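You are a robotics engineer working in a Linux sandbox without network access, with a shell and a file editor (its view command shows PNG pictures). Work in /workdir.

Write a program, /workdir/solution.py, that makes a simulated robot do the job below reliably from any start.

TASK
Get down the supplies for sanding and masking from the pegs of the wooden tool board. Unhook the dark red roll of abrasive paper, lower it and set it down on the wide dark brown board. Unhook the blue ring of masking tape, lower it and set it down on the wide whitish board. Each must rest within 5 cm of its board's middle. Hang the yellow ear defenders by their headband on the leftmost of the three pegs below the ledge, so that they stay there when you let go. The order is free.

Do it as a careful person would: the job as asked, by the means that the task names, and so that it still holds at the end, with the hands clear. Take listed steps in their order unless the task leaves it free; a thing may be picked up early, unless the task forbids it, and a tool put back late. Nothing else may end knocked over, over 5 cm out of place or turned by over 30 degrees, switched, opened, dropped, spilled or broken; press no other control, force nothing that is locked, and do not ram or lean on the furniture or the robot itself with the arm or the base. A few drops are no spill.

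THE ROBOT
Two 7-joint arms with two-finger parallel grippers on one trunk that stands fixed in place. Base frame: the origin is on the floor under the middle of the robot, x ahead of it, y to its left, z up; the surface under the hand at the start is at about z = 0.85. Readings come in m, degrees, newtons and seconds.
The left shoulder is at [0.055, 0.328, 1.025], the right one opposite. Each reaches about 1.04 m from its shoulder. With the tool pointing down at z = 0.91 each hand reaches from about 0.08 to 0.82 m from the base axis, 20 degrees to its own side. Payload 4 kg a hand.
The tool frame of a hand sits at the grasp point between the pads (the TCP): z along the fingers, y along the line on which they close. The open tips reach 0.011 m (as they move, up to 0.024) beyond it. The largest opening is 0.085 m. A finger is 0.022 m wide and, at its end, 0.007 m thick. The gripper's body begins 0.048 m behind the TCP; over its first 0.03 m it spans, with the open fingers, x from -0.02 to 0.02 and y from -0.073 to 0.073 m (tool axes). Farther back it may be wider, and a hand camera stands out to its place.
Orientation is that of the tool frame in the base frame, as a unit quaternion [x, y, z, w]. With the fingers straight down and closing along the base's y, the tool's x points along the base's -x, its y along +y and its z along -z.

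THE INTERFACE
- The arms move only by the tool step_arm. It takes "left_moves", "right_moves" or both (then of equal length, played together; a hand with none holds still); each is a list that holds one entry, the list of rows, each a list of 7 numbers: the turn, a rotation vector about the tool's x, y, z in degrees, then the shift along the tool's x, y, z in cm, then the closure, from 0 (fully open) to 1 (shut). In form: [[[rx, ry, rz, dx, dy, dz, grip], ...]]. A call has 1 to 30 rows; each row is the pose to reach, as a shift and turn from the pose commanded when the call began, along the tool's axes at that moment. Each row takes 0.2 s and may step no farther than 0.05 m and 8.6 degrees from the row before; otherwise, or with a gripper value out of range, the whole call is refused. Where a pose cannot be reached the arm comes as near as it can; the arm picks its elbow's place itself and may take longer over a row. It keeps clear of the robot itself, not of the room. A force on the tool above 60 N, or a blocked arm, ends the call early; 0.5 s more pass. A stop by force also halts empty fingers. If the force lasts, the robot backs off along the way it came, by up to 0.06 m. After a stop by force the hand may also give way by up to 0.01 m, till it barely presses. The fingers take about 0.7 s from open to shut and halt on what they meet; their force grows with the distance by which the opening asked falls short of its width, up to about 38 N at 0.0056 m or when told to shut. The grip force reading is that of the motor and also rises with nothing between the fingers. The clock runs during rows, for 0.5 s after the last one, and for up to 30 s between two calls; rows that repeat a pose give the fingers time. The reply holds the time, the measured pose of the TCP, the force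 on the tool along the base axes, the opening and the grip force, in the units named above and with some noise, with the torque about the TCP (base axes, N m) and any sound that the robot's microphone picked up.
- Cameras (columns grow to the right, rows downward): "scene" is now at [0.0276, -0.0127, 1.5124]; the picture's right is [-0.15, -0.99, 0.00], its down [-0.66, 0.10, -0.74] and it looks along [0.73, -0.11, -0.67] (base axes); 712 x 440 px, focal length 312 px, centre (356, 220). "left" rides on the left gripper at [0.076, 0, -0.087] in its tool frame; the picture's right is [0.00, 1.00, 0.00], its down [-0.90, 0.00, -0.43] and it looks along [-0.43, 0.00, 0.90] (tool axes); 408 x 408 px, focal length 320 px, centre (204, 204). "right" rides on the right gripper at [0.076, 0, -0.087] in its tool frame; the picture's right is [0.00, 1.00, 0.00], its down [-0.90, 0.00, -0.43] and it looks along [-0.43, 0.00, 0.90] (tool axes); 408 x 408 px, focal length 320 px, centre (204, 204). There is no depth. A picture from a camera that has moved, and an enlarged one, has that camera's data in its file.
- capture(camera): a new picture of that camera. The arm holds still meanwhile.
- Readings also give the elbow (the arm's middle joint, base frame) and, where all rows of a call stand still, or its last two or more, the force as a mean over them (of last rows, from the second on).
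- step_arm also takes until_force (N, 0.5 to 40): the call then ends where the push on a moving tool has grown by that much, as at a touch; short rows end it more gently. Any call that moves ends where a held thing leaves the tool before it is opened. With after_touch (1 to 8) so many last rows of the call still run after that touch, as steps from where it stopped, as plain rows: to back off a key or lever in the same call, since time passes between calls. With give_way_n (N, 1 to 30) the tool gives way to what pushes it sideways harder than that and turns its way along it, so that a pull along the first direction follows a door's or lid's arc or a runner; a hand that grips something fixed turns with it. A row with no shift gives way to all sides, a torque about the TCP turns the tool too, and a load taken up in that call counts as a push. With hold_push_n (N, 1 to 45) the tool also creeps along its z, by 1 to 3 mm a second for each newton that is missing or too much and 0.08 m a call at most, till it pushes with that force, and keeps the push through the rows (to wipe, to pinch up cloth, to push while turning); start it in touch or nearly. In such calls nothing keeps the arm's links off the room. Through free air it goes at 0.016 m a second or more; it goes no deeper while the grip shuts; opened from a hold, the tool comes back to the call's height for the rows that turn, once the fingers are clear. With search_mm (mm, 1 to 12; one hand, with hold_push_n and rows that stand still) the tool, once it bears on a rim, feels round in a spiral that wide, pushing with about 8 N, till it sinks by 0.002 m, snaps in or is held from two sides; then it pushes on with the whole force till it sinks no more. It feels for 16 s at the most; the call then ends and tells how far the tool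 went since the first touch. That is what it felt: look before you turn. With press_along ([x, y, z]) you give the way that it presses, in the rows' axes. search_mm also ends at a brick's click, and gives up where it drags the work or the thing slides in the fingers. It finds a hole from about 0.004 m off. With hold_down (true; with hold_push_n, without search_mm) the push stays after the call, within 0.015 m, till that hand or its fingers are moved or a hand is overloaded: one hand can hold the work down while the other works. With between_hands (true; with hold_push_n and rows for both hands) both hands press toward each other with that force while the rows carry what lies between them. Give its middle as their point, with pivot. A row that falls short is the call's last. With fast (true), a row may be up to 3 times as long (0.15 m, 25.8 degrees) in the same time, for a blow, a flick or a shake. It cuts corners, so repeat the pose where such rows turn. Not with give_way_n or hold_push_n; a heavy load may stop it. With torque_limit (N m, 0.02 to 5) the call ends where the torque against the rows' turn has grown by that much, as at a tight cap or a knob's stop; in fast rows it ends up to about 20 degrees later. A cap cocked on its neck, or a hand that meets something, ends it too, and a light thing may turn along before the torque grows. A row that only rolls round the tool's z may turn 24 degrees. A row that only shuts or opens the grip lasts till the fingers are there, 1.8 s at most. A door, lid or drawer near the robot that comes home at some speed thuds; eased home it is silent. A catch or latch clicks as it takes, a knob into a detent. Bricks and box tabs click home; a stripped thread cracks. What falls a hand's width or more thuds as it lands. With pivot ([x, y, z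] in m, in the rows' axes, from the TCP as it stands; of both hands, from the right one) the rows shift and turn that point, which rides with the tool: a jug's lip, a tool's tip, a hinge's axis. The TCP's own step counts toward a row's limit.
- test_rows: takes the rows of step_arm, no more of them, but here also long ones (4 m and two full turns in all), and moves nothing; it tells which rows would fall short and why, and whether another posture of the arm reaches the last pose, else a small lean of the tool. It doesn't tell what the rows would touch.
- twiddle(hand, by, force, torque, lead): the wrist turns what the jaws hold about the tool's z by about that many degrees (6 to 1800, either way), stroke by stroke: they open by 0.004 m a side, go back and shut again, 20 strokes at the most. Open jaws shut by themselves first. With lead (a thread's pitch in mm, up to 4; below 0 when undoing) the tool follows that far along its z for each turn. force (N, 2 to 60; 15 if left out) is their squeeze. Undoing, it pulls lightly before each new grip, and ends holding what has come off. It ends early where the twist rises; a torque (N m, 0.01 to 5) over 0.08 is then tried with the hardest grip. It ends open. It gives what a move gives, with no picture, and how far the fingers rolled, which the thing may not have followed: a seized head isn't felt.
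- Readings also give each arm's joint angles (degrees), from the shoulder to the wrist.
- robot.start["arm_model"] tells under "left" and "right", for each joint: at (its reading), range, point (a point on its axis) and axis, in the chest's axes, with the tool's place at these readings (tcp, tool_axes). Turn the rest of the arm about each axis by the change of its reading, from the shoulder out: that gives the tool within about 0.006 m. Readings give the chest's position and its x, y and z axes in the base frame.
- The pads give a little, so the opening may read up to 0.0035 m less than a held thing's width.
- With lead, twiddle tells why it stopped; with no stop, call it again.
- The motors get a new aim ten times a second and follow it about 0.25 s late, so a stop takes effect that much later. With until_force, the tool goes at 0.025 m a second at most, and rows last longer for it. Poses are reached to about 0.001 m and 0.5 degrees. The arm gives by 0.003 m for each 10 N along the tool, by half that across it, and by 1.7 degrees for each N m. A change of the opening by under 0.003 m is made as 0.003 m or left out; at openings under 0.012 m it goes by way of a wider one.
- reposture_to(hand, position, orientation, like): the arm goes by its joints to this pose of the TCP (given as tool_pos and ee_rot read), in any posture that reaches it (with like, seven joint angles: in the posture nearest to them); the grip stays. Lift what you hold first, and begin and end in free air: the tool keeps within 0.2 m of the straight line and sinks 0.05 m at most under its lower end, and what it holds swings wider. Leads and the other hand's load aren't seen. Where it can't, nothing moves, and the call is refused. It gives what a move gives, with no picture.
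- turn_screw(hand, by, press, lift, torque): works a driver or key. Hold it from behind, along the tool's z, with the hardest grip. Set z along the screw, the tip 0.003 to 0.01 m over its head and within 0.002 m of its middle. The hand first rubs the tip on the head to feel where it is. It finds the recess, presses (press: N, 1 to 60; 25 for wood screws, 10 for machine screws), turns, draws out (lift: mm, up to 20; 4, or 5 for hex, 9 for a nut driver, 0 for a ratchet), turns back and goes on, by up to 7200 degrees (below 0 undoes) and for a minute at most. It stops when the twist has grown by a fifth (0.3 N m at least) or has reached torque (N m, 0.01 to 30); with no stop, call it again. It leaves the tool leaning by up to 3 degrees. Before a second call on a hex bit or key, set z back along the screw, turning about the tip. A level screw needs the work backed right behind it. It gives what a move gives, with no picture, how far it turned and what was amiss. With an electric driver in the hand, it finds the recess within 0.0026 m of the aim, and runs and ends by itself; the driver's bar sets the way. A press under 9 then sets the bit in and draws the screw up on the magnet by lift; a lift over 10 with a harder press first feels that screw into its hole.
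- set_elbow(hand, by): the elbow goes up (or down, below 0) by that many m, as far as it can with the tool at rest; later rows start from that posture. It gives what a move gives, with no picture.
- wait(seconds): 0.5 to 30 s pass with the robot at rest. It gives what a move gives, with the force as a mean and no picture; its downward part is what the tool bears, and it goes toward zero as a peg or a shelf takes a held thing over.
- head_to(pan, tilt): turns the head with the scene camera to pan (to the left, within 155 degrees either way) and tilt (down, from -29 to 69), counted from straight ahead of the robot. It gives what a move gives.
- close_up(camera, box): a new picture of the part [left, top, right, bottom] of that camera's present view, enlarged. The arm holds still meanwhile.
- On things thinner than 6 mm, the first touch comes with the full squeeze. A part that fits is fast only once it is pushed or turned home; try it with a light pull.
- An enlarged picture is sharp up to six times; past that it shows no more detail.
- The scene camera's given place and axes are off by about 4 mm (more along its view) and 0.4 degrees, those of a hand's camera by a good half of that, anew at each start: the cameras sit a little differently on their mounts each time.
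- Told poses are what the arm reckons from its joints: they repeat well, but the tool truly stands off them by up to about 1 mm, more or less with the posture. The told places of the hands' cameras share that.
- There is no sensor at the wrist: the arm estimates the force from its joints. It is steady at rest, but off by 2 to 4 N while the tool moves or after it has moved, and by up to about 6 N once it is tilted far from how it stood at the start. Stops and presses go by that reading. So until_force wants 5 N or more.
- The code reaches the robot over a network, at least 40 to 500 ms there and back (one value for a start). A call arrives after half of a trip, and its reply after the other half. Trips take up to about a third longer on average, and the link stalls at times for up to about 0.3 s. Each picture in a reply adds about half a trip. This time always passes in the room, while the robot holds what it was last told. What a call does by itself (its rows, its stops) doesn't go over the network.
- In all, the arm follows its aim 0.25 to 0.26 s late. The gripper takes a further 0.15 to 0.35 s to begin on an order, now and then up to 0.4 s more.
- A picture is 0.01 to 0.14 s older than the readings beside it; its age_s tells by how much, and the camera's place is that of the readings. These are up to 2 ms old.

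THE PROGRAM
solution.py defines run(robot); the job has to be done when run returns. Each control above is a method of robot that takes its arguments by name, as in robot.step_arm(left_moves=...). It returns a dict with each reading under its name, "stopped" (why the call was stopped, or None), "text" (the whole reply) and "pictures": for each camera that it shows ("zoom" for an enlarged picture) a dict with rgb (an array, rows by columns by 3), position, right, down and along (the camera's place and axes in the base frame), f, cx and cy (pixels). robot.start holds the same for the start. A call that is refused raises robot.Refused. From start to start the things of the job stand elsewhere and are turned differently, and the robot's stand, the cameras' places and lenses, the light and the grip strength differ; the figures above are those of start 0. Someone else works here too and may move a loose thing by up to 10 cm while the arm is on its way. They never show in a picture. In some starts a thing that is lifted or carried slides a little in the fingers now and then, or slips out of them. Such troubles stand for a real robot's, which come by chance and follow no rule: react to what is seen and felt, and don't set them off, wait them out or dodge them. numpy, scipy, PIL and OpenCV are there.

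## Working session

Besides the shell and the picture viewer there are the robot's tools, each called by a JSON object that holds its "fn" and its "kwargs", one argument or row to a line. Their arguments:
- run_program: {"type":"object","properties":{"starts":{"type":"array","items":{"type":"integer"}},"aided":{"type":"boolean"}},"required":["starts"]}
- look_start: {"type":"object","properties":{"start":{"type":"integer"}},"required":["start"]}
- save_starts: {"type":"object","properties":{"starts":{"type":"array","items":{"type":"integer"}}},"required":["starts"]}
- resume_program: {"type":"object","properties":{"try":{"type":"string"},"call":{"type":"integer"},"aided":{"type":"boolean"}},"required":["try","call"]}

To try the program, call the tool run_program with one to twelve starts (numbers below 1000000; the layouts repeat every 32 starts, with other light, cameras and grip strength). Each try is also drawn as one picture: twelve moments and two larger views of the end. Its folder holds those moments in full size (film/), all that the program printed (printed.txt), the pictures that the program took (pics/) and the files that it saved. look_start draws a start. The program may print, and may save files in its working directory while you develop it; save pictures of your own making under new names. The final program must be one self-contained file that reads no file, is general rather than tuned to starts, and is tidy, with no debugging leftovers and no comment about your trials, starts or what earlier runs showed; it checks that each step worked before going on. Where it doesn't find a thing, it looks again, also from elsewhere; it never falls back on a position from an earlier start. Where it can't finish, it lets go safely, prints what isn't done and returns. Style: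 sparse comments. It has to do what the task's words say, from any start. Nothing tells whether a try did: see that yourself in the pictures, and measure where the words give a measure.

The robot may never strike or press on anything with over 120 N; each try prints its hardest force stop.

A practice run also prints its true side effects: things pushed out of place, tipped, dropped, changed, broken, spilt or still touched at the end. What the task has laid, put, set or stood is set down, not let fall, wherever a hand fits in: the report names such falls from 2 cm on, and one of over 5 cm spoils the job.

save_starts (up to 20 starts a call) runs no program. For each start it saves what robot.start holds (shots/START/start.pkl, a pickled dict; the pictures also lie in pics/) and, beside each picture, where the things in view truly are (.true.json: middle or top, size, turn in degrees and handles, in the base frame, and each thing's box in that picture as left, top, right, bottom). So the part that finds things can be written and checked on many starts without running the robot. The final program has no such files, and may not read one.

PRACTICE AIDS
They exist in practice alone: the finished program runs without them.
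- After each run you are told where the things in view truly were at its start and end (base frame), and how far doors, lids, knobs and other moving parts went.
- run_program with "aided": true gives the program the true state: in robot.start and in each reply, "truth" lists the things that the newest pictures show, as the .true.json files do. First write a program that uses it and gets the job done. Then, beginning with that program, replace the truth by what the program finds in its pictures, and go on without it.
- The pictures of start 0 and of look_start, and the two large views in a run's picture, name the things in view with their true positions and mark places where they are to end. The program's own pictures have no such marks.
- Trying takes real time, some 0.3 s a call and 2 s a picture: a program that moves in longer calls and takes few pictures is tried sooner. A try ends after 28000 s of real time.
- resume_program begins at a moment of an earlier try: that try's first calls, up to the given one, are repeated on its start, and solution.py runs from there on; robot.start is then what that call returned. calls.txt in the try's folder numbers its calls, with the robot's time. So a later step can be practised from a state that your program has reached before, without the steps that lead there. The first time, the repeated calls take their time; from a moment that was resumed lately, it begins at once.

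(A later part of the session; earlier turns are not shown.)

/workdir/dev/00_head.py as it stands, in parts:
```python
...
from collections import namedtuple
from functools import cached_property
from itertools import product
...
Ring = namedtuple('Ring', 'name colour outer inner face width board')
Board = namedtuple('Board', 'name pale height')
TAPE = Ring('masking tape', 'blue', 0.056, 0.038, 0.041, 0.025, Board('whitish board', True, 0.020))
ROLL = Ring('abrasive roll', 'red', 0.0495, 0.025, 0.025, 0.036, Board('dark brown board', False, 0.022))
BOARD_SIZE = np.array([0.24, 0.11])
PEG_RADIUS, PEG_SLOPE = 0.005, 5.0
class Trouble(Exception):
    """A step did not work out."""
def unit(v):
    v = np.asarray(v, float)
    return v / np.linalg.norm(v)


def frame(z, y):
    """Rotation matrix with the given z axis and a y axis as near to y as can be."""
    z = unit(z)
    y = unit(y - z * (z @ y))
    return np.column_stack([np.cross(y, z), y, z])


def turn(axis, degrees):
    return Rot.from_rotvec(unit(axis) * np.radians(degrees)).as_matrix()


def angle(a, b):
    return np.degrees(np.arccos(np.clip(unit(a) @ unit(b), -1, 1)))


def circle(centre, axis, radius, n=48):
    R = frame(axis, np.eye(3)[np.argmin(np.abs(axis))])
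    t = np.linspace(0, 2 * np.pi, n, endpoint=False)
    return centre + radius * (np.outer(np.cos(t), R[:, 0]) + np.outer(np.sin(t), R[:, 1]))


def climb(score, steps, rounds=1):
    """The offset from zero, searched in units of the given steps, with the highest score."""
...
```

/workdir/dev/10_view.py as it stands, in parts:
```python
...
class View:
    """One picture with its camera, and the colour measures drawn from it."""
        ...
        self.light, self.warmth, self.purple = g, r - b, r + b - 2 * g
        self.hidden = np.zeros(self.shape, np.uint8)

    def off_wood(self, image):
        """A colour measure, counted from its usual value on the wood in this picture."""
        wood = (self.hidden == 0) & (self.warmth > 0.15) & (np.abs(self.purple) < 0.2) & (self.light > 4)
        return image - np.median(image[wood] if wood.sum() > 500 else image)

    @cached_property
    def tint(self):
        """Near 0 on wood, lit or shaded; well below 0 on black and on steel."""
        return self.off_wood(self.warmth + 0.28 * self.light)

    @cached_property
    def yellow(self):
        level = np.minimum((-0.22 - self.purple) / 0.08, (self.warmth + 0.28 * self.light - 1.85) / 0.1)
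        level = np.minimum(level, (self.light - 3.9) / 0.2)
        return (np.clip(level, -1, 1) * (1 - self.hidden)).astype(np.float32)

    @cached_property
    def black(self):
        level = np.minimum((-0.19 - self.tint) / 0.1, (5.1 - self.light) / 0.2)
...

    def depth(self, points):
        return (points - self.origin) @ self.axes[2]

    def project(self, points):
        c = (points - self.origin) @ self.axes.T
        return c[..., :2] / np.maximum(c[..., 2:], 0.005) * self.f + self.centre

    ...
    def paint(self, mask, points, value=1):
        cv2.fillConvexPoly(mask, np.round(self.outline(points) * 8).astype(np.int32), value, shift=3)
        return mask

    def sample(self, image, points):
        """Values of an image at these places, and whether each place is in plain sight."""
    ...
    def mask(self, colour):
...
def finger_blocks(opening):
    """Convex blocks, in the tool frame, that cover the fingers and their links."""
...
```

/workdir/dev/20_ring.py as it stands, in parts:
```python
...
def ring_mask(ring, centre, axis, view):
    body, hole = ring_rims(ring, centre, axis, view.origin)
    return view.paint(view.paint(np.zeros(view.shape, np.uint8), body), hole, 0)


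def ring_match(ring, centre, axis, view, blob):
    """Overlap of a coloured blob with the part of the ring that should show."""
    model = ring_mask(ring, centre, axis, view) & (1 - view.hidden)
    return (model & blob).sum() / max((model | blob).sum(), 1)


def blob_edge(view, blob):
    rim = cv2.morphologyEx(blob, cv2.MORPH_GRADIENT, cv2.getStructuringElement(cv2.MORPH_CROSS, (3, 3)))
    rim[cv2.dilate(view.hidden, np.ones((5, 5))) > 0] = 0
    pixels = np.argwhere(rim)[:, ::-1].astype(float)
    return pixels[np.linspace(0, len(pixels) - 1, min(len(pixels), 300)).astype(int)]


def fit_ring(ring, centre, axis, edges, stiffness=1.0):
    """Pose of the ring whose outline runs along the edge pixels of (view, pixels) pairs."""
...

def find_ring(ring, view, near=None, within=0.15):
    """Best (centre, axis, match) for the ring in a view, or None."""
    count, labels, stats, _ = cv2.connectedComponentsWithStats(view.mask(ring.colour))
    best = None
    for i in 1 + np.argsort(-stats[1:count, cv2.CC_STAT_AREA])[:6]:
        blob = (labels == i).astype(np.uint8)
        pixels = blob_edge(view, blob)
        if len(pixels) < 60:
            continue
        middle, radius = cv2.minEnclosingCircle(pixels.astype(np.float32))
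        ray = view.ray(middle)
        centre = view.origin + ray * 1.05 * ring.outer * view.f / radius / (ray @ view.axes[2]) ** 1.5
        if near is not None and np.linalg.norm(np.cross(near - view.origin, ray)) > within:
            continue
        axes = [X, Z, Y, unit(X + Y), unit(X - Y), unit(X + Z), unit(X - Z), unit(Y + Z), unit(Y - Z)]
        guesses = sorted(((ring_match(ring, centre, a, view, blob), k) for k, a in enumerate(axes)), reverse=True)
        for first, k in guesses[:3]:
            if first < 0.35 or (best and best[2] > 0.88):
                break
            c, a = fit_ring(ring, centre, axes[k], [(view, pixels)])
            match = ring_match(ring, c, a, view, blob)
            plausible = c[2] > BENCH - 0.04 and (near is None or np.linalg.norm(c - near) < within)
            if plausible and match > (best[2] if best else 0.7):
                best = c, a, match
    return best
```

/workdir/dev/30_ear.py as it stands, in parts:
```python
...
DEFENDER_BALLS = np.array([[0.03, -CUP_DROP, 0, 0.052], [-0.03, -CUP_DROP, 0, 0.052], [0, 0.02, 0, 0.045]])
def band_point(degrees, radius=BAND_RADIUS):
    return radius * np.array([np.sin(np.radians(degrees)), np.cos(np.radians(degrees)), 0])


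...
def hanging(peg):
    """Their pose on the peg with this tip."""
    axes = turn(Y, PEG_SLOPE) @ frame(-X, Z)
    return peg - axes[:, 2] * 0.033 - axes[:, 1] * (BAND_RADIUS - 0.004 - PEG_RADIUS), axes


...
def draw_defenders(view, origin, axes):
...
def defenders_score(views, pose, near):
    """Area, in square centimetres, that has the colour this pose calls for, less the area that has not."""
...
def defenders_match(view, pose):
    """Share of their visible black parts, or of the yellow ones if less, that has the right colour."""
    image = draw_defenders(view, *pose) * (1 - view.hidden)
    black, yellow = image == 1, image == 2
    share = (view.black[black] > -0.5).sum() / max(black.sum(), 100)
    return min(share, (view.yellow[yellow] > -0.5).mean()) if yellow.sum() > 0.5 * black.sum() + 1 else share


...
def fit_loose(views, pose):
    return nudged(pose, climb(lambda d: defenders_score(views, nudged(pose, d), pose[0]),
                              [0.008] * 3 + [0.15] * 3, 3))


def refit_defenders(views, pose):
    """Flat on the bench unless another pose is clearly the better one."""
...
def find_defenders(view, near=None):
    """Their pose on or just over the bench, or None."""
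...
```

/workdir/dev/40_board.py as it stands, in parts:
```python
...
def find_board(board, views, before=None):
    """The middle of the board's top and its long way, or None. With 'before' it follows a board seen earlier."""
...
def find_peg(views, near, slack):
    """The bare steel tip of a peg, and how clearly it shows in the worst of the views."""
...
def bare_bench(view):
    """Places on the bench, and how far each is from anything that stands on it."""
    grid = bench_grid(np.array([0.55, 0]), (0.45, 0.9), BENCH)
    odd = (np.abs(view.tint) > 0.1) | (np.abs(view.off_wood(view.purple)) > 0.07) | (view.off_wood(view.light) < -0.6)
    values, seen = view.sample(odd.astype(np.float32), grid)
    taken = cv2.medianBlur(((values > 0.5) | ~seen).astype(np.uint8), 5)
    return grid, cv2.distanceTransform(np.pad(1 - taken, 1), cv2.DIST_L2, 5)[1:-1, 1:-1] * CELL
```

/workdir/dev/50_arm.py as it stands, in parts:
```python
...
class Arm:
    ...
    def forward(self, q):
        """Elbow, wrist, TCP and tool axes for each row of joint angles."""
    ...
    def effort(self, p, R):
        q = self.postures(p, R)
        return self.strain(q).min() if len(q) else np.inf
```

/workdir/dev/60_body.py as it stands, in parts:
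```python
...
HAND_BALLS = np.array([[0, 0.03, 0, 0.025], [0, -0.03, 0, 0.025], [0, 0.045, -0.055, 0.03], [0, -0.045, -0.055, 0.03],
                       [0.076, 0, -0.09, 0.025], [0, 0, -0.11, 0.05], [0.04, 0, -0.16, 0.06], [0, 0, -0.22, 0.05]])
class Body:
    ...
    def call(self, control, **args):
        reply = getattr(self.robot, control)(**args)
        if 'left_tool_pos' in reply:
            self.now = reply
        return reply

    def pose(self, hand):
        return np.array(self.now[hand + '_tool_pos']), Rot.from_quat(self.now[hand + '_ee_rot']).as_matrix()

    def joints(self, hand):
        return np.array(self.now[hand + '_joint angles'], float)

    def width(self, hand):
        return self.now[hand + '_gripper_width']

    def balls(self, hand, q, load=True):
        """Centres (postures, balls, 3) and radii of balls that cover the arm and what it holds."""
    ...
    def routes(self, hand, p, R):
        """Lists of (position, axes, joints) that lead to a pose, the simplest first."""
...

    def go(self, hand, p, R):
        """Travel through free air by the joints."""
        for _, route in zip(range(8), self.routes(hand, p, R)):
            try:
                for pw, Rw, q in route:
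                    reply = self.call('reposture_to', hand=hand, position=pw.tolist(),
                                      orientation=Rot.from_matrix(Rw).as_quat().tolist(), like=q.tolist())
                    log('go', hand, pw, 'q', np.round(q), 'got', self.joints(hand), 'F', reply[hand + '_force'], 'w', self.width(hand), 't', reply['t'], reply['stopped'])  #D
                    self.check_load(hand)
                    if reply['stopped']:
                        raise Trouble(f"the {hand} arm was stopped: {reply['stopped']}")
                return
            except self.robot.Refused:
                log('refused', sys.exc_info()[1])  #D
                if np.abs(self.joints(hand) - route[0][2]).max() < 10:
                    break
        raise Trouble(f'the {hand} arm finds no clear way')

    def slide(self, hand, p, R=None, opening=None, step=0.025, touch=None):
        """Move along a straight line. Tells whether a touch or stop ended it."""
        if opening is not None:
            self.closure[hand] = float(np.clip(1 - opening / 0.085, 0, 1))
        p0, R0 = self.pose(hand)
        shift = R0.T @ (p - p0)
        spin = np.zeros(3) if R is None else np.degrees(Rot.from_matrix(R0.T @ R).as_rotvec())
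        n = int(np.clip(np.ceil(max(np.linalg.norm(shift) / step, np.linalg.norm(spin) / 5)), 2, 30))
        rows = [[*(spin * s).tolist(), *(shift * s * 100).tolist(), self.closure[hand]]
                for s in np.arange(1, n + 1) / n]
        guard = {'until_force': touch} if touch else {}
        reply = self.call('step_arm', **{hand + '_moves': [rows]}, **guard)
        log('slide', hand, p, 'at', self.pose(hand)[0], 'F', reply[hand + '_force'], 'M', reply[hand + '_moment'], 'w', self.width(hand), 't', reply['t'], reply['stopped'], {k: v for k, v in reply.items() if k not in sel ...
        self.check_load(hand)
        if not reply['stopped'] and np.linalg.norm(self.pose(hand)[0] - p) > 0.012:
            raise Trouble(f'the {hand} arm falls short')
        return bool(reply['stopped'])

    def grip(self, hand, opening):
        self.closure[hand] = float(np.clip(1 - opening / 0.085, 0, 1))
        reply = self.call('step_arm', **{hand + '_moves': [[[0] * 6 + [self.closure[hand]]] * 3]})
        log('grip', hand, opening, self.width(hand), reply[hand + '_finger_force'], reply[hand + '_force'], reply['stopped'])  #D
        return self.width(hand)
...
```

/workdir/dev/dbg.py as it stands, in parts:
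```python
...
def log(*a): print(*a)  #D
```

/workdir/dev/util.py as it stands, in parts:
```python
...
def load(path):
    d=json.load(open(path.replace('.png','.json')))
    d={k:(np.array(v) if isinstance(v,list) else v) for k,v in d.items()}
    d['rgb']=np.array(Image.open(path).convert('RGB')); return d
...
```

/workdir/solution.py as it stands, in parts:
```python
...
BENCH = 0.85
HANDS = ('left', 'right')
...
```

View /workdir/start0/pics/000_scene.png

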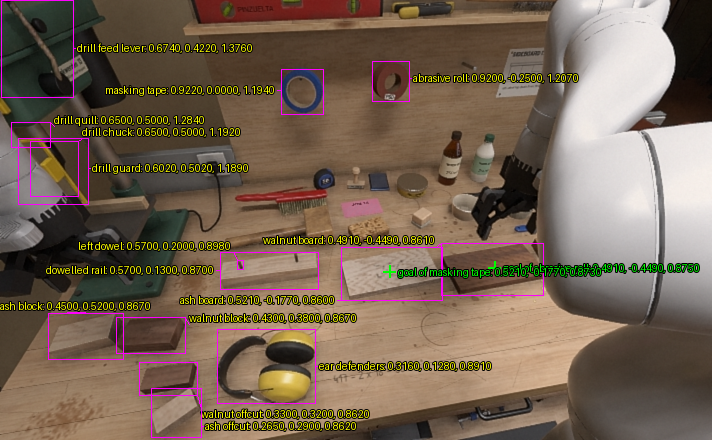

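```bash
cd /workdir; python3 - <<'E'
import re
s=open('dev/60_body.py').read()
a=s.index('    def go(self'); 
s=s[:a]+'''    def go(self, hand, p, R):
        """Travel through free air along a clear path of the joints."""
        route = next(self.routes(hand, p, R), None)
        if route is None:
            raise Trouble(f'the {hand} arm finds no clear way')
        for stop in route:
            if self.load[hand] is not None or not self.reposture(hand, *stop):
                self.sweep(hand, *stop)

    def reposture(self, hand, p, R, q):
        try:
            reply = self.call('reposture_to', hand=hand, position=p.tolist(),
                              orientation=Rot.from_matrix(R).as_quat().tolist(), like=q.tolist())
        except self.robot.Refused:
            log('refused', sys.exc_info()[1])  #D
            return False
        log('go', hand, p, 'q', np.round(q), 'got', np.round(self.joints(hand)), 't', reply['t'], reply['stopped'])  #D
        if reply['stopped']:
            raise Trouble(f'the {hand} arm was stopped on its way')
        return True

    def sweep(self, hand, p, R, q):
        """Lead the tool, gently at both ends, along the curve that it draws when the joints go straight to q."""
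        share = np.linspace(0, 1, 400)[:, None]
        _, _, ps, Rs = self.arms[hand].forward(np.linspace(self.joints(hand), q, 400))
        p0, R0 = self.pose(hand)
        ps += (1 - share) * (p0 - ps[0]) + share * (p - ps[-1])
        first, last = (Rot.from_matrix(a @ b.T).as_rotvec() for a, b in ((R0, Rs[0]), (R, Rs[-1])))
        turns = Rot.from_rotvec((1 - share) * first + share * last) * Rot.from_matrix(Rs)
        steps = np.maximum(np.linalg.norm(np.diff(ps, axis=0), axis=1) / 0.022,
                           np.degrees((turns[1:] * turns[:-1].inv()).magnitude()) / 3.8)
        done = np.append(0, np.cumsum(steps))
        t = np.linspace(0, 1, int(done[-1]) + 3)[1:]
        picks = np.minimum(np.searchsorted(done, done[-1] * t * t * (3 - 2 * t)), 399)
        stopped = self.play(hand, list(zip(ps[picks], turns[picks].as_matrix())))
        log('sweep q', np.round(q), 'got', np.round(self.joints(hand)))  #D
        if stopped:
            raise Trouble(f'the {hand} arm was stopped on its way')

    def slide(self, hand, p, R=None, step=0.02, touch=None):
        """Move along a straight line. Tells whether a touch or stop ended it."""
        p0, R0 = self.pose(hand)
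        spin = np.zeros(3) if R is None else Rot.from_matrix(R0.T @ R).as_rotvec()
        n = int(np.ceil(max(np.linalg.norm(p - p0) / step, np.degrees(np.linalg.norm(spin)) / 4, 2)))
        return self.play(hand, [(p0 + (p - p0) * s, R0 @ Rot.from_rotvec(spin * s).as_matrix())
                                for s in np.arange(1, n + 1) / n], touch)

    def play(self, hand, path, touch=None):
        guard = {'until_force': touch} if touch else {}
        for i in range(0, len(path), 30):
            p0, R0 = self.pose(hand)
            rows = [[*Rot.from_matrix(R0.T @ R).as_rotvec(degrees=True).tolist(), *(100 * (p - p0) @ R0).tolist(),
                     self.closure[hand]] for p, R in path[i:i + 30]]
            reply = self.call('step_arm', **{hand + '_moves': [rows]}, **guard)
            log('play', hand, len(rows), path[i:i + 30][-1][0], 'at', self.pose(hand)[0], 'F', reply[hand + '_force'], 'w', self.width(hand), 't', reply['t'], (reply['stopped'] or '')[:110], {k: v for k, v in reply.items() if k not in self.robot.start and 'allow' not in k and k != 'truth'} or '')  #D
            self.check_load(hand, reply)
            if reply['stopped']:
                return True
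            (p, R), (p1, R1) = path[i:i + 30][-1], self.pose(hand)
            if np.linalg.norm(p1 - p) > 0.02 or Rot.from_matrix(R1.T @ R).magnitude() > 0.12:
                raise Trouble(f'the {hand} arm falls short')
        return False

    def reach(self, hand, p, R):
        p0, R0 = self.pose(hand)
        if np.linalg.norm(p - p0) > 0.13 or Rot.from_matrix(R0.T @ R).magnitude() > 0.5:
            self.go(hand, p, R)
        elif self.slide(hand, p, R):
            raise Trouble(f'the {hand} arm was stopped on its way')

    def grip(self, hand, opening):
        self.closure[hand] = float(np.clip(1 - opening / 0.085, 0, 1))
        reply = self.call('step_arm', **{hand + '_moves': [[[0] * 6 + [self.closure[hand]]] * 3]})
        log('grip', hand, opening, self.width(hand), reply[hand + '_finger_force'], reply[hand + '_force'], reply['stopped'])  #D
        return self.width(hand)

    def check_load(self, hand, reply):
        if self.load[hand] is not None and (self.width(hand) < 0.0015 or 'left the' in (reply['stopped'] or '')):
            self.load[hand] = None
            raise Trouble('it slipped out of the fingers')

    def park(self, hand):
        p = self.arms[hand].shoulder * [0, 1.35, 0] + [0.27, 0, BENCH + 0.33]
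        if np.linalg.norm(self.pose(hand)[0] - p) > 0.02:
            self.go(hand, p, frame(-Z, -Y))

    def look(self, camera, box=None):
        """A new view, with the robot's own parts marked as hiding what lies behind them."""
        if box is None:
            view = View(self.call('capture', camera=camera)['pictures'][camera])
        else:
            view = View(self.call('close_up', camera=camera, box=box)['pictures']['zoom'])
        if camera in HANDS:
            p, R = self.pose(camera)
            parts = [p + block @ R.T for block in finger_blocks(self.width(camera))]
        else:
            parts = [part for hand in HANDS for part in self.arm_blocks(hand)]
        for part in parts:
            part = part[view.depth(part) > 0.005]
            if len(part) > 3:
                view.paint(view.hidden, part)
        return view

    def arm_blocks(self, hand):
        (centres,), radii = self.balls(hand, self.joints(hand), load=False)
        ball = np.array([unit(d) for d in product((-1, 0, 1), repeat=3) if any(d)])
        points = centres[:, None] + ball * radii[:, None, None] * 1.15
        return [np.vstack([points[i], points[i + 1 if i < 8 else 14]]) for i in range(len(points))]

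    def zoom(self, view, point, radius):
        """The scene camera's enlarged view of a place, or None where that is outside its picture."""
        middle, half = view.project(point), max(radius * view.f / view.depth(point), 37)
        size = np.array(view.shape[::-1])
        if (middle < 0).any() or (middle > size).any():
            return None
        box = np.clip([middle - half, middle + half], 0, size)
        return self.look('scene', np.round(box).astype(int).ravel().tolist())
'''
open('dev/60_body.py','w').write(s)

s=open('dev/10_view.py').read()
s=s.replace('''    def depth(self, points):''','''    @cached_property
    def clutter(self):
        odd = (np.abs(self.tint) > 0.1) | (np.abs(self.off_wood(self.purple)) > 0.07)
        return (odd | (self.off_wood(self.light) < -0.6)).astype(np.float32)

    def depth(self, points):''')
open('dev/10_view.py','w').write(s)
s=open('dev/40_board.py').read()
s=s.replace('''    odd = (np.abs(view.tint) > 0.1) | (np.abs(view.off_wood(view.purple)) > 0.07) | (view.off_wood(view.light) < -0.6)
    values, seen = view.sample(odd.astype(np.float32), grid)''','''    values, seen = view.sample(view.clutter, grid)''')
open('dev/40_board.py','w').write(s)
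E
grep -n "left the\|leaves\|held thing" -r runs/*/calls.txt runs/*/printed.txt | head; head -30 runs/005_start0/calls.txt | cut -c1-200; ls runs/005_start0/pics | head -20; python3 - <<'E'
import pickle
s=pickle.load(open('/workdir/shots/0/start.pkl','rb'))
print({k:(v if k not in('pictures','arm_model','text') else '..') for k,v in s.items()})
for i in range(20):
    s=pickle.load(open(f'/workdir/shots/{i}/start.pkl','rb')); print(i,s['head pan, tilt'],s['pictures']['scene']['f'],s['left_tool_pos'],s['left_joint angles'])
E
```

```text
1 10.0 s reposture_to
2 19.6 s reposture_to
3 19.8 s capture
4 20.4 s capture
5 20.8 s capture
6 27.8 s reposture_to
7 28.1 s capture
8 29.8 s step_arm
9 30.1 s capture
10 31.5 s step_arm
11 33.9 s step_arm
12 34.2 s capture
13 36.1 s step_arm
14 36.4 s capture
15 37.6 s step_arm
16 40.2 s step_arm
17 41.5 s wait
18 41.8 s capture
19 45.2 s reposture_to
20 48.6 s reposture_to
21 49.9 s wait
22 50.2 s capture
23 50.6 s capture
24 51.0 s capture
25 52.6 s step_arm
26 52.9 s capture
27 55.5 s step_arm
28 55.8 s capture
29 57.7 s step_arm
30 59.3 s step_arm
000_left.json
000_left.png
000_right.json
000_right.png
000_scene.json
000_scene.png
005_scene.json
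005_scene.png
006_scene.json
006_scene.png
007_scene.json
007_scene.png
010_right.json
010_right.png
012_right.json
012_right.png
016_right.json
016_right.png
018_right.json
018_right.png
{'stopped': None, 'text': '..', 't': 0.0, 'left_tool_pos': [0.3742, 0.3358, 1.1298], 'left_ee_rot': [0.0, 1.0, 0.0, 0.001], 'left_force': [0.0, 0.0, 0.0], 'left_moment': [0.0, 0.0, 0.0], 'left_gripper_width': 0.0853, 'left_finger_force': 0.1, 'left_joint angles': [-106.6, -14.6, -83.4, 89.8, -14.6, 91.8, -157.0], 'left_elbow': [0.0819, 0.2191, 1.43], 'right_tool_pos': [0.3736, -0.3355, 1.1295], 'right_ee_rot': [0.0, 1.0, 0.0, 0.001], 'right_force': [0.0, 0.0, 0.0], 'right_moment': [0.0, 0.0, 0.0], 'right_gripper_width': 0.0853, 'right_finger_force': 0.1, 'right_joint angles': [-109.7, -22.0, -76.3, 89.9, -21.5, 95.2, -147.5], 'right_elbow': [0.105, -0.1729, 1.4128], 'chest position': [-0.0001, 0.0, 1.0247], 'chest axes': [[1.0, 0.0, 0.0], [0.0, 1.0, 0.0], [0.0, 0.0, 1.0]], 'head pan, tilt': [-8.6, 42.0], 'pictures': '..', 'arm_model': '..'}
0 [-8.6, 42.0] 311.7 [0.3742, 0.3358, 1.1298] [-106.6, -14.6, -83.4, 89.8, -14.6, 91.8, -157.0]
1 [1.6, 42.6] 294.1 [0.374, 0.3358, 1.1292] [109.0, -33.2, 66.6, 92.8, 30.8, 100.2, 139.5]
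2 [-4.0, 42.9] 301.9 [0.374, 0.3352, 1.1293] [-109.4, -21.5, -76.8, 89.9, -21.0, 94.9, -148.2]
3 [-15.9, 41.1] 313.5 [0.373, 0.3356, 1.1295] [-106.6, -14.6, -83.4, 89.8, -14.5, 92.0, -157.0]
4 [-24.7, 44.3] 270.3 [0.3734, 0.3355, 1.1291] [101.1, -24.0, 72.2, 92.9, 22.9, 94.5, 151.4]
5 [-17.0, 41.8] 333.9 [0.3735, 0.3354, 1.1295] [101.1, -24.0, 72.1, 92.9, 22.9, 94.5, 151.4]
6 [-25.3, 43.8] 264.9 [0.3739, 0.3359, 1.1293] [101.1, -24.2, 72.2, 92.9, 23.0, 94.5, 151.2]
7 [-12.1, 44.6] 324.7 [0.3737, 0.3354, 1.1295] [-106.6, -14.6, -83.4, 89.8, -14.6, 91.9, -157.1]
8 [-25.0, 43.4] 293.9 [0.3735, 0.3354, 1.1296] [-106.6, -14.6, -83.4, 89.8, -14.6, 91.9, -157.1]
9 [2.8, 43.2] 294.8 [0.3734, 0.3356, 1.1288] [-106.8, -14.9, -83.4, 89.8, -14.6, 91.9, -157.1]
10 [-15.1, 41.7] 285.0 [0.3731, 0.3354, 1.1295] [-106.6, -14.6, -83.4, 89.8, -14.5, 91.9, -157.1]
11 [8.2, 42.9] 264.6 [0.374, 0.3353, 1.1293] [109.0, -33.2, 66.5, 92.8, 30.8, 100.1, 139.5]
12 [7.7, 39.8] 317.6 [0.3738, 0.3353, 1.1295] [-109.4, -21.5, -76.8, 89.8, -21.0, 94.9, -148.2]
13 [0.1, 41.6] 264.2 [0.3734, 0.3358, 1.129] [109.0, -33.3, 66.6, 92.9, 30.8, 100.2, 139.5]
14 [-2.1, 41.4] 323.0 [0.3739, 0.3356, 1.1291] [109.1, -33.2, 66.6, 92.8, 30.8, 100.2, 139.5]
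15 [6.7, 41.0] 313.2 [0.3731, 0.3355, 1.1294] [-106.6, -14.6, -83.4, 89.8, -14.6, 91.9, -157.1]
16 [-18.2, 42.5] 324.4 [0.3737, 0.3353, 1.1296] [-106.6, -14.6, -83.4, 89.8, -14.6, 91.9, -157.1]
17 [-7.8, 41.3] 325.6 [0.3739, 0.3355, 1.1291] [-106.6, -14.6, -83.4, 89.8, -14.6, 91.8, -157.1]
18 [-14.3, 41.9] 331.5 [0.3735, 0.3352, 1.1296] [-106.6, -14.6, -83.4, 89.8, -14.5, 91.9, -157.0]
19 [13.3, 43.3] 297.7 [0.3735, 0.3355, 1.1293] [109.0, -33.2, 66.5, 92.8, 30.7, 100.2, 139.5]
```

```bash
cd /workdir; grep RESULT runs/006_start0/printed.txt | cut -c1-220
python3 - <<'E'
s=open('dev/00_head.py').read()
s=s.replace('''def circle(centre''','''def placed(pose, local):
    """A pose (origin, axes) that is given in the frame of another."""
    return pose[0] + pose[1] @ local[0], pose[1] @ local[1]


def inverse(pose):
    return -pose[0] @ pose[1], pose[1].T


def apart(a, b):
    """Difference of two poses in metres, with a turn counted at 5 cm from the origin."""
    return np.linalg.norm(a[0] - b[0]) + 0.05 * Rot.from_matrix(a[1].T @ b[1]).magnitude()


def circle(centre''')
s=s.replace('''Board = namedtuple('Board', 'name pale height')
''','''Board = namedtuple('Board', 'name pale height')
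Plan = namedtuple('Plan', 'hand pose grasp gap')
''')
open('dev/00_head.py','w').write(s)

s=open('dev/20_ring.py').read()
s=s.replace("def find_ring(ring, view, near=None, within=0.15):","def find_ring(ring, view, near=None, within=0.15, least=0.7):").replace("best[2] if best else 0.7","best[2] if best else least")
s=s.rstrip()+'''


def follow_ring(ring, view, pose, stiffness=1.0):
    """The ring's pose, where it shows close to the given one; else None."""
    centre, axis = pose[0], pose[1][:, 2]
    _, labels = cv2.connectedComponents(view.mask(ring.colour))
    touched = np.unique(labels[ring_mask(ring, centre, axis, view) > 0])
    blob = np.isin(labels, touched[touched > 0]).astype(np.uint8)
    pixels = blob_edge(view, blob)
    if len(pixels) < 60:
        return None
    centre, axis = fit_ring(ring, centre, axis, [(view, pixels)], stiffness)
    log('follow', ring.name, centre, axis, round(ring_match(ring, centre, axis, view, blob), 2), 'from', pose[0], pose[1][:, 2])  #D
    return (centre, frame(axis, pose[1][:, 1])) if ring_match(ring, centre, axis, view, blob) > 0.72 else None


def ring_pose(centre, axis, like=None):
    """A ring's own frame: z along its axis, away from the hand; y toward the wall that is pinched."""
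    if like is None:
        like = frame(unit(X - 2 * Z), Y if abs(axis[1]) < 0.8 else X)
    return centre, frame(axis * np.sign(axis @ like[:, 2]), like[:, 1])


def settled(ring, pose):
    """A ring that seems to lie nearly flat does lie flat."""
    (x, y, z), axes = pose
    if angle(axes[:, 2], -Z) > 15:
        return pose
    return np.array([x, y, max(z, BENCH + ring.width / 2)]), frame(-Z, axes[:, 1])


def track_ring(ring, view, pose):
    seen = follow_ring(ring, view, pose)
    if seen is None or apart(seen, pose) > 0.02:
        found = find_ring(ring, view, pose[0], 0.2)
        seen = ring_pose(*found[:2], pose[1]) if found else seen
    return seen and settled(ring, seen)


def ring_grasp(ring, lean, roll):
    """Tool pose in the ring's frame for a pinch on its wall, and the width that the fingers meet."""
    sin, cos = abs(np.sin(np.radians(lean))), np.cos(np.radians(lean))
    sunk = min(ring.width - 0.005, 0.028) - 0.013 * sin
    inner = np.sqrt(ring.inner ** 2 - ((0.011 + sunk / 2 * sin) / cos) ** 2)
    axes = turn(Y, lean) @ turn(Z, roll)
    wall = np.array([0, ring.outer + inner, sunk - ring.width]) / 2
    return (wall + axes[:, 2] * (sunk / 2 / cos - 0.023), axes), ring.outer - inner


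def ring_flat(ring, top, way):
    return top + Z * ring.width / 2, frame(-Z, way)


def ring_on(ring, pose, place, tolerance):
    d = pose[0] - ring_flat(ring, *place)[0]
    return np.hypot(*d[:2]) < tolerance and abs(d[2]) < 0.025 and angle(pose[1][:, 2], -Z) < 20


'''
open('dev/20_ring.py','w').write(s)

s=open('dev/30_ear.py').read()
s=s.rstrip()+'''


def track_defenders(view, pose):
    seen = refit_defenders([view], pose)
    log('track', seen[0], seen[1][:, 1], seen[1][:, 2], round(defenders_match(view, seen), 2))  #D
    return seen if defenders_match(view, seen) > 0.75 else find_defenders(view, pose[0])


def fit_held(view, tool, held):
    """Their pose in the tool frame after the band has slid or turned between the pads."""
    pad = Z * 0.012

    def pose(x):
        spin = Rot.from_rotvec(x[2:]).as_matrix()
        return pad + spin @ (held[0] - pad) + [x[0], 0, x[1]], spin @ held[1]

    steps = np.array([0.004, 0.004, 0.08, 0.08, 0.08])
    best = pose(climb(lambda x: defenders_score([view], placed(tool, pose(x)), tool[0]) - 0.1 * ((x / steps) ** 2).sum(),
                      steps, 2))
    log('held', best[0], round(apart(best, held), 4), Rot.from_matrix(best[1] @ held[1].T).as_rotvec(degrees=True), round(defenders_match(view, placed(tool, best)), 2))  #D
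    return best if defenders_match(view, placed(tool, best)) > 0.6 else held


def on_peg(view, peg):
    pose = fit_loose([view], hanging(peg))
    crown, wanted = (placed(p, (band_point(0), np.eye(3)))[0] for p in (pose, hanging(peg)))
    log('on_peg', crown - wanted, round(defenders_match(view, pose), 2), angle(pose[1][:, 1], Z))  #D
    return defenders_match(view, pose) > 0.55 and np.linalg.norm(crown - wanted) < 0.05


def band_grasp(degrees, lean):
    """Tool pose in their frame for a pinch on the band, beside its crown and with the camera on the crown's side."""
    radial = unit(band_point(degrees))
    axes = frame(-Z, radial * -np.sign(degrees)) @ turn(Y, lean)
    return radial * 0.052 + Z * 0.003 - axes[:, 2] * 0.0115, axes


'''
open('dev/30_ear.py','w').write(s)

s=open('dev/60_body.py').read()
s=s.replace('''        if camera in HANDS:
            p, R''','''        view.camera = camera
        if camera in HANDS:
            p, R''')
s=s.replace('''    def grip(self''','''    def feel(self, hand, p, R, force, slack):
        """Move slowly to p or to a touch, and tell how far short the tool ends. An early touch is tried again."""
        for _ in range(3):
            before = self.pose(hand)[0]
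            stopped = self.slide(hand, p, R, step=0.004, touch=force)
            short = np.linalg.norm(self.pose(hand)[0] - p) if stopped else 0.0
            if short < slack or np.linalg.norm(self.pose(hand)[0] - before) < 0.005:
                break
        return short

    def grip(self''')
open('dev/60_body.py','w').write(s)
E
cat > dev/70_job.py <<'E'


# ---------------------------------------------------------------- the job

class Job(Body):
    """Each step looks first, moves only what is out of place, and tells whether it moved anything."""

    def __init__(self, robot):
        super().__init__(robot)
        self.head = self.home = tuple(robot.start['head pan, tilt'])
        self.overview = None
        self.held = None
        self.resting = None
        self.failed_grasps = []

    # ---- looking

    def views(self):
        """The usual view of the bench first, then other head poses, then the hand cameras."""
        for hand in HANDS:
            self.park(hand)
        for pan, tilt in ((0, 0), (28, 0), (-28, 0), (0, 22)):
            head = self.home[0] + pan, min(self.home[1] + tilt, 68)
            if head != self.head:
                self.call('head_to', pan=head[0], tilt=head[1])
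                self.head, self.overview = head, None
            if head != self.home:
                yield self.look('scene')
                continue
            self.overview = self.overview or self.look('scene')
            yield self.overview
        if self.peg is None:
            return
        for hand, sides in (('left', (0.1, -0.2)), ('right', (-0.45, -0.75))):
            for side, (ahead, slope) in product(sides, ((-0.5, 0), (-0.28, 0.8))):
                try:
                    self.go(hand, self.peg + [ahead, side, -0.05], frame(slope * X - Z, -Y))
                except Trouble:
                    continue
                yield self.look(hand)
            self.park(hand)

    def search(self, name, find):
        for view in self.views():
            found = find(view)
            if found is not None:
                return found
        raise Trouble(f'the {name} cannot be found')

    def spot_ring(self, ring, view):
        if view.camera in HANDS:
            found = find_ring(ring, view)
        else:
            rough = find_ring(ring, view, least=0.45)
            zoom = rough and self.zoom(view, rough[0], 2 * ring.outer)
            found = zoom and find_ring(ring, zoom, rough[0], 0.2, 0.62)
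            log('spot', ring.name, rough, found)  #D
        return found and settled(ring, ring_pose(*found[:2]))

    def locate_pegs(self):
        """The leftmost peg, from the rings that hang on two of the three and from the bare one."""
        tips = []
        for ring in (TAPE, ROLL):
            try:
                centre = self.search(ring.name, lambda view: self.spot_ring(ring, view))[0]
            except Trouble:
                continue
            if centre[2] > BENCH + 0.2:
                tips.append(centre + Z * (ring.inner - PEG_RADIUS))
        if not tips:
            raise Trouble('the pegs cannot be found')
        right, left = (pick(tips, key=lambda tip: tip[1]) for pick in (min, max))
        self.peg = np.array([min(tip[0] for tip in tips), *left[1:]])
        step, view = Y * (left[1] - right[1]), next(self.views())
        if len(tips) == 2 and not self.bare_peg(view, right - step) and self.bare_peg(view, left + step):
            self.peg = self.peg + step
        log('peg', self.peg)  #D

    def bare_peg(self, view, near):
        zoom = self.zoom(view, near, 0.08)
        log('bare', near, zoom and find_peg([zoom], near, (0.01, 0.03, 0.03)))  #D
        return zoom is not None and find_peg([zoom], near, (0.01, 0.03, 0.03))[1] > 0.1

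    def measure_peg(self, hand):
        self.grip(hand, 0.085)
        views = []
        for side in np.array([0.055, -0.055]) * np.sign(self.pose(hand)[0][1] - self.peg[1]):
            self.reach(hand, self.peg + [-0.12, side, -0.02], frame(X, -Y))
            views.append(self.look(hand))
        tip, clarity = find_peg(views, self.peg - X * 0.02, (0.04, 0.02, 0.02))
        log('tip', tip, clarity, 'was', self.peg)  #D
        self.slide(hand, self.pose(hand)[0] - X * 0.05)
        if clarity < 0.06:
            raise Trouble('the leftmost peg is not seen bare')
        self.peg = tip

    # ---- taking hold and letting go

    def choose(self, options, hands, view, own):
        """The easiest of the (cost, pose, grasp, gap, goal poses) options, as a plan for one hand."""
        crowd = view.clutter * (1 - cv2.dilate(own, np.ones((5, 5))))
        best = np.inf, None
        for (cost, pose, grasp, gap, goals), hand in product(options, hands):
            p, R = placed(pose, grasp)
            arm = self.arms[hand]
            cost += arm.effort(p, R) + 0.3 * arm.effort(p - R[:, 2] * 0.16, R)
            cost += 6 * sum(apart((p, R), failed) < 0.03 for failed in self.failed_grasps)
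            if cost >= best[0]:
                continue
            cost += min(min(arm.effort(*placed(goal, grasp)) for goal in goals), 12)
            if p[2] < BENCH + 0.2:
                balls = p + HAND_BALLS[2:, :3] @ R.T
                room = np.minimum(balls[:, 2] - BENCH, self.peg[0] + 0.07 - balls[:, 0]) - HAND_BALLS[2:, 3]
                fingers = np.array(list(product((-0.012, 0, 0.012), np.linspace(-1, 1, 7) * (gap / 2 + 0.022), [0.02])))
                cost += 200 * max(0.01 - room.min(), 0) + 3 * view.sample(crowd, p + fingers @ R.T)[0].mean()
            if cost < best[0]:
                best = cost, Plan(hand, pose, grasp, gap)
        if best[1] is None:
            raise Trouble('it is out of reach')
        log('plan', round(best[0], 2), best[1].hand, *placed(best[1].pose, best[1].grasp)[1].T[1:])  #D
        return best[1]

    def take(self, plan, replan, track):
        """Close in on a thing in stages, looking again at each, and shut the fingers on it."""
        hand, stage, stages = plan.hand, 0, (0.15, 0.08, 0.04)
        self.park(HANDS[1 - HANDS.index(hand)])
        self.overview = None
        for _ in range(10):
            p, R = placed(plan.pose, plan.grasp)
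            self.reach(hand, p - R[:, 2] * stages[stage], R)
            view = self.look(hand)
            pose = track(view, plan.pose)
            if pose is None:
                raise Trouble('it is no longer where it was')
            if apart(pose, plan.pose) > 0.022:
                if stage:
                    self.slide(hand, p - R[:, 2] * stages[0])
                plan, stage = replan(pose, [hand], view), 0
                continue
            plan, stage = plan._replace(pose=pose), stage + 1
            if stage == 1:
                self.grip(hand, plan.gap + 0.02)
            if stage == len(stages):
                break
        else:
            raise Trouble('it does not keep still')
        p, R = placed(plan.pose, plan.grasp)
        self.slide(hand, p - R[:, 2] * 0.036, R)
        self.failed_grasps.append((p, R))
        if self.feel(hand, p, R, 7, 0.006) > 0.006:
            raise Trouble('something is in the way of the fingers')
        if not max(plan.gap - 0.015, 0.002) < self.grip(hand, 0) < plan.gap + 0.014:
            self.grip(hand, plan.gap + 0.02)
            raise Trouble('the fingers did not get a proper hold')
        self.failed_grasps.pop()
        self.held = placed(inverse(self.pose(hand)), plan.pose)
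        return plan

    def carry(self, hand, balls, resting):
        self.load[hand] = np.column_stack([self.held[0] + balls[:, :3] @ self.held[1].T, balls[:, 3]])
        self.resting = resting

    def tool_for(self, pose, shift=0):
        return placed((pose[0] + shift, pose[1]), inverse(self.held))

    def let_go(self, hand, way):
        self.load[hand] = None
        self.grip(hand, self.width(hand) + 0.016)
        self.slide(hand, self.pose(hand)[0] + way * 0.06, step=0.008)

    def draw_back(self, hand):
        """Get clear of the pegs or of the things on the bench."""
        p, R = self.pose(hand)
        if self.peg is not None and p[2] > BENCH + 0.25 and p[0] > self.peg[0] - 0.12:
            self.slide(hand, np.array([self.peg[0] - 0.14, *p[1:]]), step=0.01)
        elif p[2] < BENCH + 0.12:
            self.slide(hand, p - R[:, 2] * 0.04, step=0.008)
            self.slide(hand, self.pose(hand)[0] + Z * (BENCH + 0.13 - p[2]), step=0.012)

    def put_aside(self, hand):
        """Set what the hand holds down on a bare part of the bench."""
        grid, room = bare_bench(next(self.views()))
        spots = np.argsort(-np.minimum(room, 0.12).ravel() + 0.02 * np.linalg.norm(grid - X * 0.45, axis=-1).ravel())
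        poses = [self.resting(*grid.reshape(-1, 3)[spot, :2], yaw) for spot in spots[:600:30] for yaw in range(0, 360, 45)]
        pose = min(poses, key=lambda pose: self.arms[hand].effort(*self.tool_for(pose)))
        self.reach(hand, *self.tool_for(pose, Z * 0.15))
        self.feel(hand, *self.tool_for(pose, -Z * 0.015), 6, 0.025)
        self.let_go(hand, -self.pose(hand)[1][:, 2])

    def recover(self):
        self.overview = None
        for hand in HANDS:
            self.draw_back(hand)
            if self.load[hand] is not None:
                self.put_aside(hand)
                self.draw_back(hand)
            if self.width(hand) < 0.08:
                self.grip(hand, 0.085)
        self.overview = None
        self.call('wait', seconds=2)

    # ---- rings

    def ring_options(self, ring, pose, place):
        centre, axes = pose
        goals = [ring_flat(ring, place[0], side * place[1]) for side in (1, -1)]
        if centre[2] > BENCH + 0.2:
            for side, roll in ((-1, 0), (1, 180)):
                yield (0, (centre, frame(axes[:, 2], side * Y)), *ring_grasp(ring, 0, roll), goals)
            return
        goals += [ring_flat(ring, place[0], side * np.cross(Z, place[1])) for side in (1, -1)]
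        for face, way, lean, roll in product((0, 180), range(0, 360, 30), (0, 18, -18, 35, -35), (0, 180)):
            turned = centre, axes @ turn(Y, face) @ turn(Z, way)
            grasp, gap = ring_grasp(ring, lean, roll)
            down = angle(placed(turned, grasp)[1][:, 2], -Z)
            if down < 62:
                yield (lean / 22) ** 2 + (down / 60) ** 2, turned, grasp, gap, goals

    def see_held_ring(self, hand, ring, view):
        tool = self.pose(hand)
        seen = follow_ring(ring, view, placed(tool, self.held), 2.0)
        if seen is not None:
            held = placed(inverse(tool), seen)
            self.held = held[0], frame(held[1][:, 2], self.held[1][:, 1])

    def lay_ring(self, hand, ring, place):
        """Bring the ring over its board, which is watched on the way down, and set it there."""
        heights, stage, way = (0.12, 0.035), 0, None
        for _ in range(8):
            if way is None:
                ways = [(turn(Z, a) @ place[1], a) for a in (0, 180, 90, 270, 45, 135, 225, 315)]
                way = min(ways, key=lambda w: 1.5 * abs(np.sin(np.radians(w[1]))) + self.arms[hand].effort(
                    *self.tool_for(ring_flat(ring, place[0], w[0]))))[0]
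            self.reach(hand, *self.tool_for(ring_flat(ring, place[0], way), Z * heights[stage]))
            view = self.look(hand)
            self.see_held_ring(hand, ring, view)
            seen = find_board(ring.board, [view], place)
            if seen is None:
                seen = find_board(ring.board, [view, self.look('scene')], place) or place
            moved, place = np.linalg.norm(seen[0] - place[0]) > 0.025, seen
            if moved:
                self.draw_back(hand)
                stage, way = 0, None
            elif stage == 0:
                stage = 1
            else:
                goal = ring_flat(ring, place[0], way)
                self.slide(hand, *self.tool_for(goal, Z * 0.025))
                if 0.002 < self.feel(hand, *self.tool_for(goal, -Z * 0.013), 6, 0.024) < 0.028:
                    self.let_go(hand, -self.pose(hand)[1][:, 2])
                    return place
                self.draw_back(hand)
                stage, way = 0, None
        raise Trouble(f'it cannot be set down on the {ring.board.name}')

    def ring_in_place(self, ring, place, hands):
        """Look from close above whether the ring lies flat in the middle of its board."""
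        above = place[0] + Z * 0.17
        facing = [frame(-Z, turn(Z, a) @ place[1]) for a in (0, 180, 90, 270)]
        hand, R = min(product(hands, facing), key=lambda o: self.arms[o[0]].effort(above, o[1])
                      + 0.5 * Rot.from_matrix(self.pose(o[0])[1].T @ o[1]).magnitude())
        self.park(HANDS[1 - HANDS.index(hand)])
        self.reach(hand, above, R)
        self.grip(hand, 0.085)
        view = self.look(hand)
        place, found = find_board(ring.board, [view], place), find_ring(ring, view, place[0], 0.2)
        log('in place?', place, found)  #D
        return bool(place and found and ring_on(ring, ring_pose(*found[:2]), place, 0.03))

    def bring_down(self, ring):
        place = self.search(ring.board.name, lambda view: find_board(ring.board, [view]))
        pose, view = self.search(ring.name, lambda view: (seen := self.spot_ring(ring, view)) and (seen, view))
        if ring_on(ring, pose, place, 0.025):
            return False
        if np.linalg.norm(pose[0] - place[0]) < 0.09 and self.ring_in_place(ring, place, HANDS):
            return False

        def replan(pose, hands, view):
            return self.choose(self.ring_options(ring, pose, place), hands, view, view.mask(ring.colour))

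        hand, (centre, axes), _, _ = self.take(replan(pose, HANDS, view), replan, partial(track_ring, ring))
        self.carry(hand, np.array([[0, 0, 0, ring.outer]]),
                   lambda x, y, yaw: ring_flat(ring, np.array([x, y, BENCH]), turn(Z, yaw) @ Y))
        p = self.pose(hand)[0]
        if centre[2] > BENCH + 0.2:
            if abs(centre[1] - self.peg[1]) < 0.06:
                self.peg = centre + Z * (ring.inner - PEG_RADIUS)
            self.slide(hand, p + Z * 0.009, step=0.004)
            if self.feel(hand, p + [-0.075, 0, 0.016], None, 12, 0.01) > 0.01:
                raise Trouble('it does not come off its peg')
            self.slide(hand, p + [-0.14, 0, 0.01])
        else:
            self.slide(hand, p + Z * 0.13, step=0.012)
        place = self.lay_ring(hand, ring, place)
        if not self.ring_in_place(ring, place, [hand]):
            raise Trouble(f'it does not lie in the middle of the {ring.board.name}')
        return True

    # ---- ear defenders

    def band_options(self, pose):
        for face, degrees, lean in product((0, 180), (40, -40, 55, -55), (0, 20, -20)):
            turned, grasp = (pose[0], pose[1] @ turn(Y, face)), band_grasp(degrees, lean)
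            down = angle(placed(turned, grasp)[1][:, 2], -Z)
            if down < 80:
                yield (abs(degrees) - 40) / 15 + (lean / 12) ** 2 + (down / 60) ** 2, turned, grasp, 0.01, [hanging(self.peg)]

    def see_held_band(self, hand):
        self.held = fit_held(self.look(hand), self.pose(hand), self.held)

    def hook(self, hand):
        """Pass the headband over the peg, lower it until the peg bears it, and let go."""
        goal = hanging(self.peg)
        out, over = goal[1][:, 2], Z * 0.022
        for _ in range(3):
            for back in (0.17, 0.075):
                self.reach(hand, *self.tool_for(goal, over + out * back))
                self.see_held_band(hand)
            self.slide(hand, *self.tool_for(goal, over + out * 0.065))
            if self.feel(hand, *self.tool_for(goal, over), 8, 0.008) > 0.008:
                self.slide(hand, self.pose(hand)[0] + out * 0.06, step=0.008)
                continue
            self.see_held_band(hand)
            self.feel(hand, *self.tool_for(goal, over), 8, 0.008)
            if self.feel(hand, *self.tool_for(goal, -Z * 0.012), 5, 0.02) > 0:
                self.let_go(hand, out)
                return
            self.slide(hand, *self.tool_for(goal, over), step=0.008)
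        raise Trouble('the headband does not find the peg')

    def seen_on_peg(self, hand):
        self.park(HANDS[1 - HANDS.index(hand)])
        self.reach(hand, self.peg + [-0.16, 0, -0.06], frame(X, -Y))
        self.grip(hand, 0.085)
        return on_peg(self.look(hand), self.peg)

    def hang_up(self):
        view = next(self.views())
        zoom = self.zoom(view, hanging(self.peg)[0] - Z * 0.04, 0.16)
        if zoom is not None and zoom.mask('yellow').mean() > 0.01:
            nearest = min(HANDS, key=lambda hand: self.arms[hand].effort(self.peg - X * 0.16, frame(X, -Y)))
            if on_peg(zoom, self.peg) or self.seen_on_peg(nearest):
                return False
        pose, view = self.search('ear defenders', lambda view: (seen := find_defenders(view)) and (seen, view))

        def replan(pose, hands, view):
            return self.choose(self.band_options(pose), hands, view, np.minimum(draw_defenders(view, *pose), 1))

        plan = replan(pose, HANDS, view)
        hand = plan.hand
        if not self.peg_measured:
            self.park(HANDS[1 - HANDS.index(hand)])
            self.measure_peg(hand)
            self.peg_measured = True
        self.take(plan, replan, track_defenders)
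        self.carry(hand, DEFENDER_BALLS, lying)
        self.slide(hand, self.pose(hand)[0] + Z * 0.15, step=0.012)
        self.see_held_band(hand)
        self.hook(hand)
        if not self.seen_on_peg(hand):
            raise Trouble('they did not stay on the peg')
        return True

    # ---- the whole

    def attempt(self, name, step):
        """Try a step a few times. Tells whether it is done, and whether anything may have moved."""
        for tries in range(4):
            try:
                if self.peg is None:
                    self.locate_pegs()
                return True, step() or tries > 0
            except (Trouble, self.robot.Refused) as trouble:
                print(f'{name}: {trouble}')
                log('TROUBLE at t', self.now['t'])  #D
                try:
                    self.recover()
                except (Trouble, self.robot.Refused) as trouble:
                    print(f'{name}: {trouble}')
        return False, True


def run(robot):
    job = Job(robot)
    steps = {f'{ring.name} onto the {ring.board.name}': partial(job.bring_down, ring) for ring in (TAPE, ROLL)}
    steps['ear defenders onto the leftmost peg'] = job.hang_up
    for _ in range(3):
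        job.overview = None
        results = {name: job.attempt(name, step) for name, step in steps.items()}
        if not any(moved for _, moved in results.values()):
            break
    undone = [name for name, (done, _) in results.items() if not done]
    print('Not done: ' + '; '.join(undone) if undone else 'All done.')
E
sed -i 's/from functools import cached_property/from functools import cached_property, partial/' dev/00_head.py
sed -i 's/        self.failed_grasps = \[\]/        self.peg_measured = False\n        self.failed_grasps = []/' dev/70_job.py
cat > dev/build.sh <<'E'
#!/bin/bash
cd /workdir/dev
if [ "$1" = final ]; then cat 00_head.py 10_view.py 20_ring.py 30_ear.py 40_board.py 50_arm.py 60_body.py 70_job.py | grep -v '#D$' > ../solution.py
else cat 00_head.py dbg.py 10_view.py 20_ring.py 30_ear.py 40_board.py 50_arm.py 60_body.py 70_job.py $1 > ../solution.py; fi
cd ..; python3 -m py_compile solution.py && wc -l solution.py
E
chmod +x dev/build.sh; dev/build.sh; python3 - <<'E'
exec(open('/workdir/solution.py').read())
for d in (40,-40):
    g,G=band_grasp(d,0); print(g,G[:,0],G[:,1],G[:,2])
print(ring_grasp(ROLL,0,0),ring_grasp(ROLL,35,0),ring_grasp(TAPE,0,180))
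for side,roll in ((-1,0),(1,180)): print(placed((np.zeros(3),frame(X,side*Y)),ring_grasp(TAPE,0,roll)[0]))
E
```

```text
RESULT 40 0.02 0.0116 {'name': 'ear defenders', 'centre': [0.312, 0.129, 0.969], 'size': [0.126, 0.191, 0.082], 'yaw': -12.0, 'tilt': 2, 'foot_top_z': [0.923, 1.015], 'handles': [[0.332, 0.218, 0.948]]}
RESULT 40 0.016 0.0112 {'name': 'ear defenders', 'centre': [0.309, 0.135, 0.971], 'size': [0.126, 0.191, 0.082], 'yaw': -13.0, 'tilt': 0, 'foot_top_z': [0.929, 1.013], 'handles': [[0.33, 0.222, 0.947]]}
RESULT 55 0.014 0.0119 {'name': 'ear defenders', 'centre': [0.319, 0.139, 0.969], 'size': [0.126, 0.191, 0.082], 'yaw': -5.0, 'tilt': 1, 'foot_top_z': [0.926, 1.012], 'handles': [[0.326, 0.229, 0.946]]}
RESULT 40 0.013 0.0112 {'name': 'ear defenders', 'centre': [0.316, 0.142, 0.97], 'size': [0.126, 0.191, 0.082], 'yaw': -5.0, 'tilt': 0, 'foot_top_z': [0.928, 1.012], 'handles': [[0.324, 0.232, 0.947]]}
1246 solution.py
[0.0334 0.0398 0.0145] [ 0.766  -0.6428  0.    ] [-0.6428 -0.766   0.    ] [ 0.  0. -1.]
[-0.0334  0.0398  0.0145] [-0.766  -0.6428  0.    ] [-0.6428  0.766   0.    ] [ 0.  0. -1.]
((array([ 0.   ,  0.036, -0.013]), array([[1., 0., 0.],
       [0., 1., 0.],
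       [0., 0., 1.]])), 0.027050055679356352) ((array([-0.006 ,  0.0318, -0.0163]), array([[ 0.8192,  0.    ,  0.5736],
       [ 0.    ,  1.    ,  0.    ],
       [-0.5736,  0.    ,  0.8192]])), 0.035365668399555905) ((array([ 0.    ,  0.0462, -0.0155]), array([[-1., -0.,  0.],
       [ 0., -1.,  0.],
       [ 0.,  0.,  1.]])), 0.019626933041053576)
(array([-0.0155, -0.0462,  0.    ]), array([[ 0.,  0.,  1.],
       [ 0., -1.,  0.],
       [ 1.,  0.,  0.]]))
(array([-0.0155,  0.0462,  0.    ]), array([[ 0.,  0.,  1.],
       [ 0., -1.,  0.],
       [ 1.,  0.,  0.]]))
```

```bash
cd /workdir; sed -i 's/radial \* -np.sign(degrees)/radial * np.sign(degrees)/' dev/30_ear.py; dev/build.sh
```

```text
1246 solution.py
```

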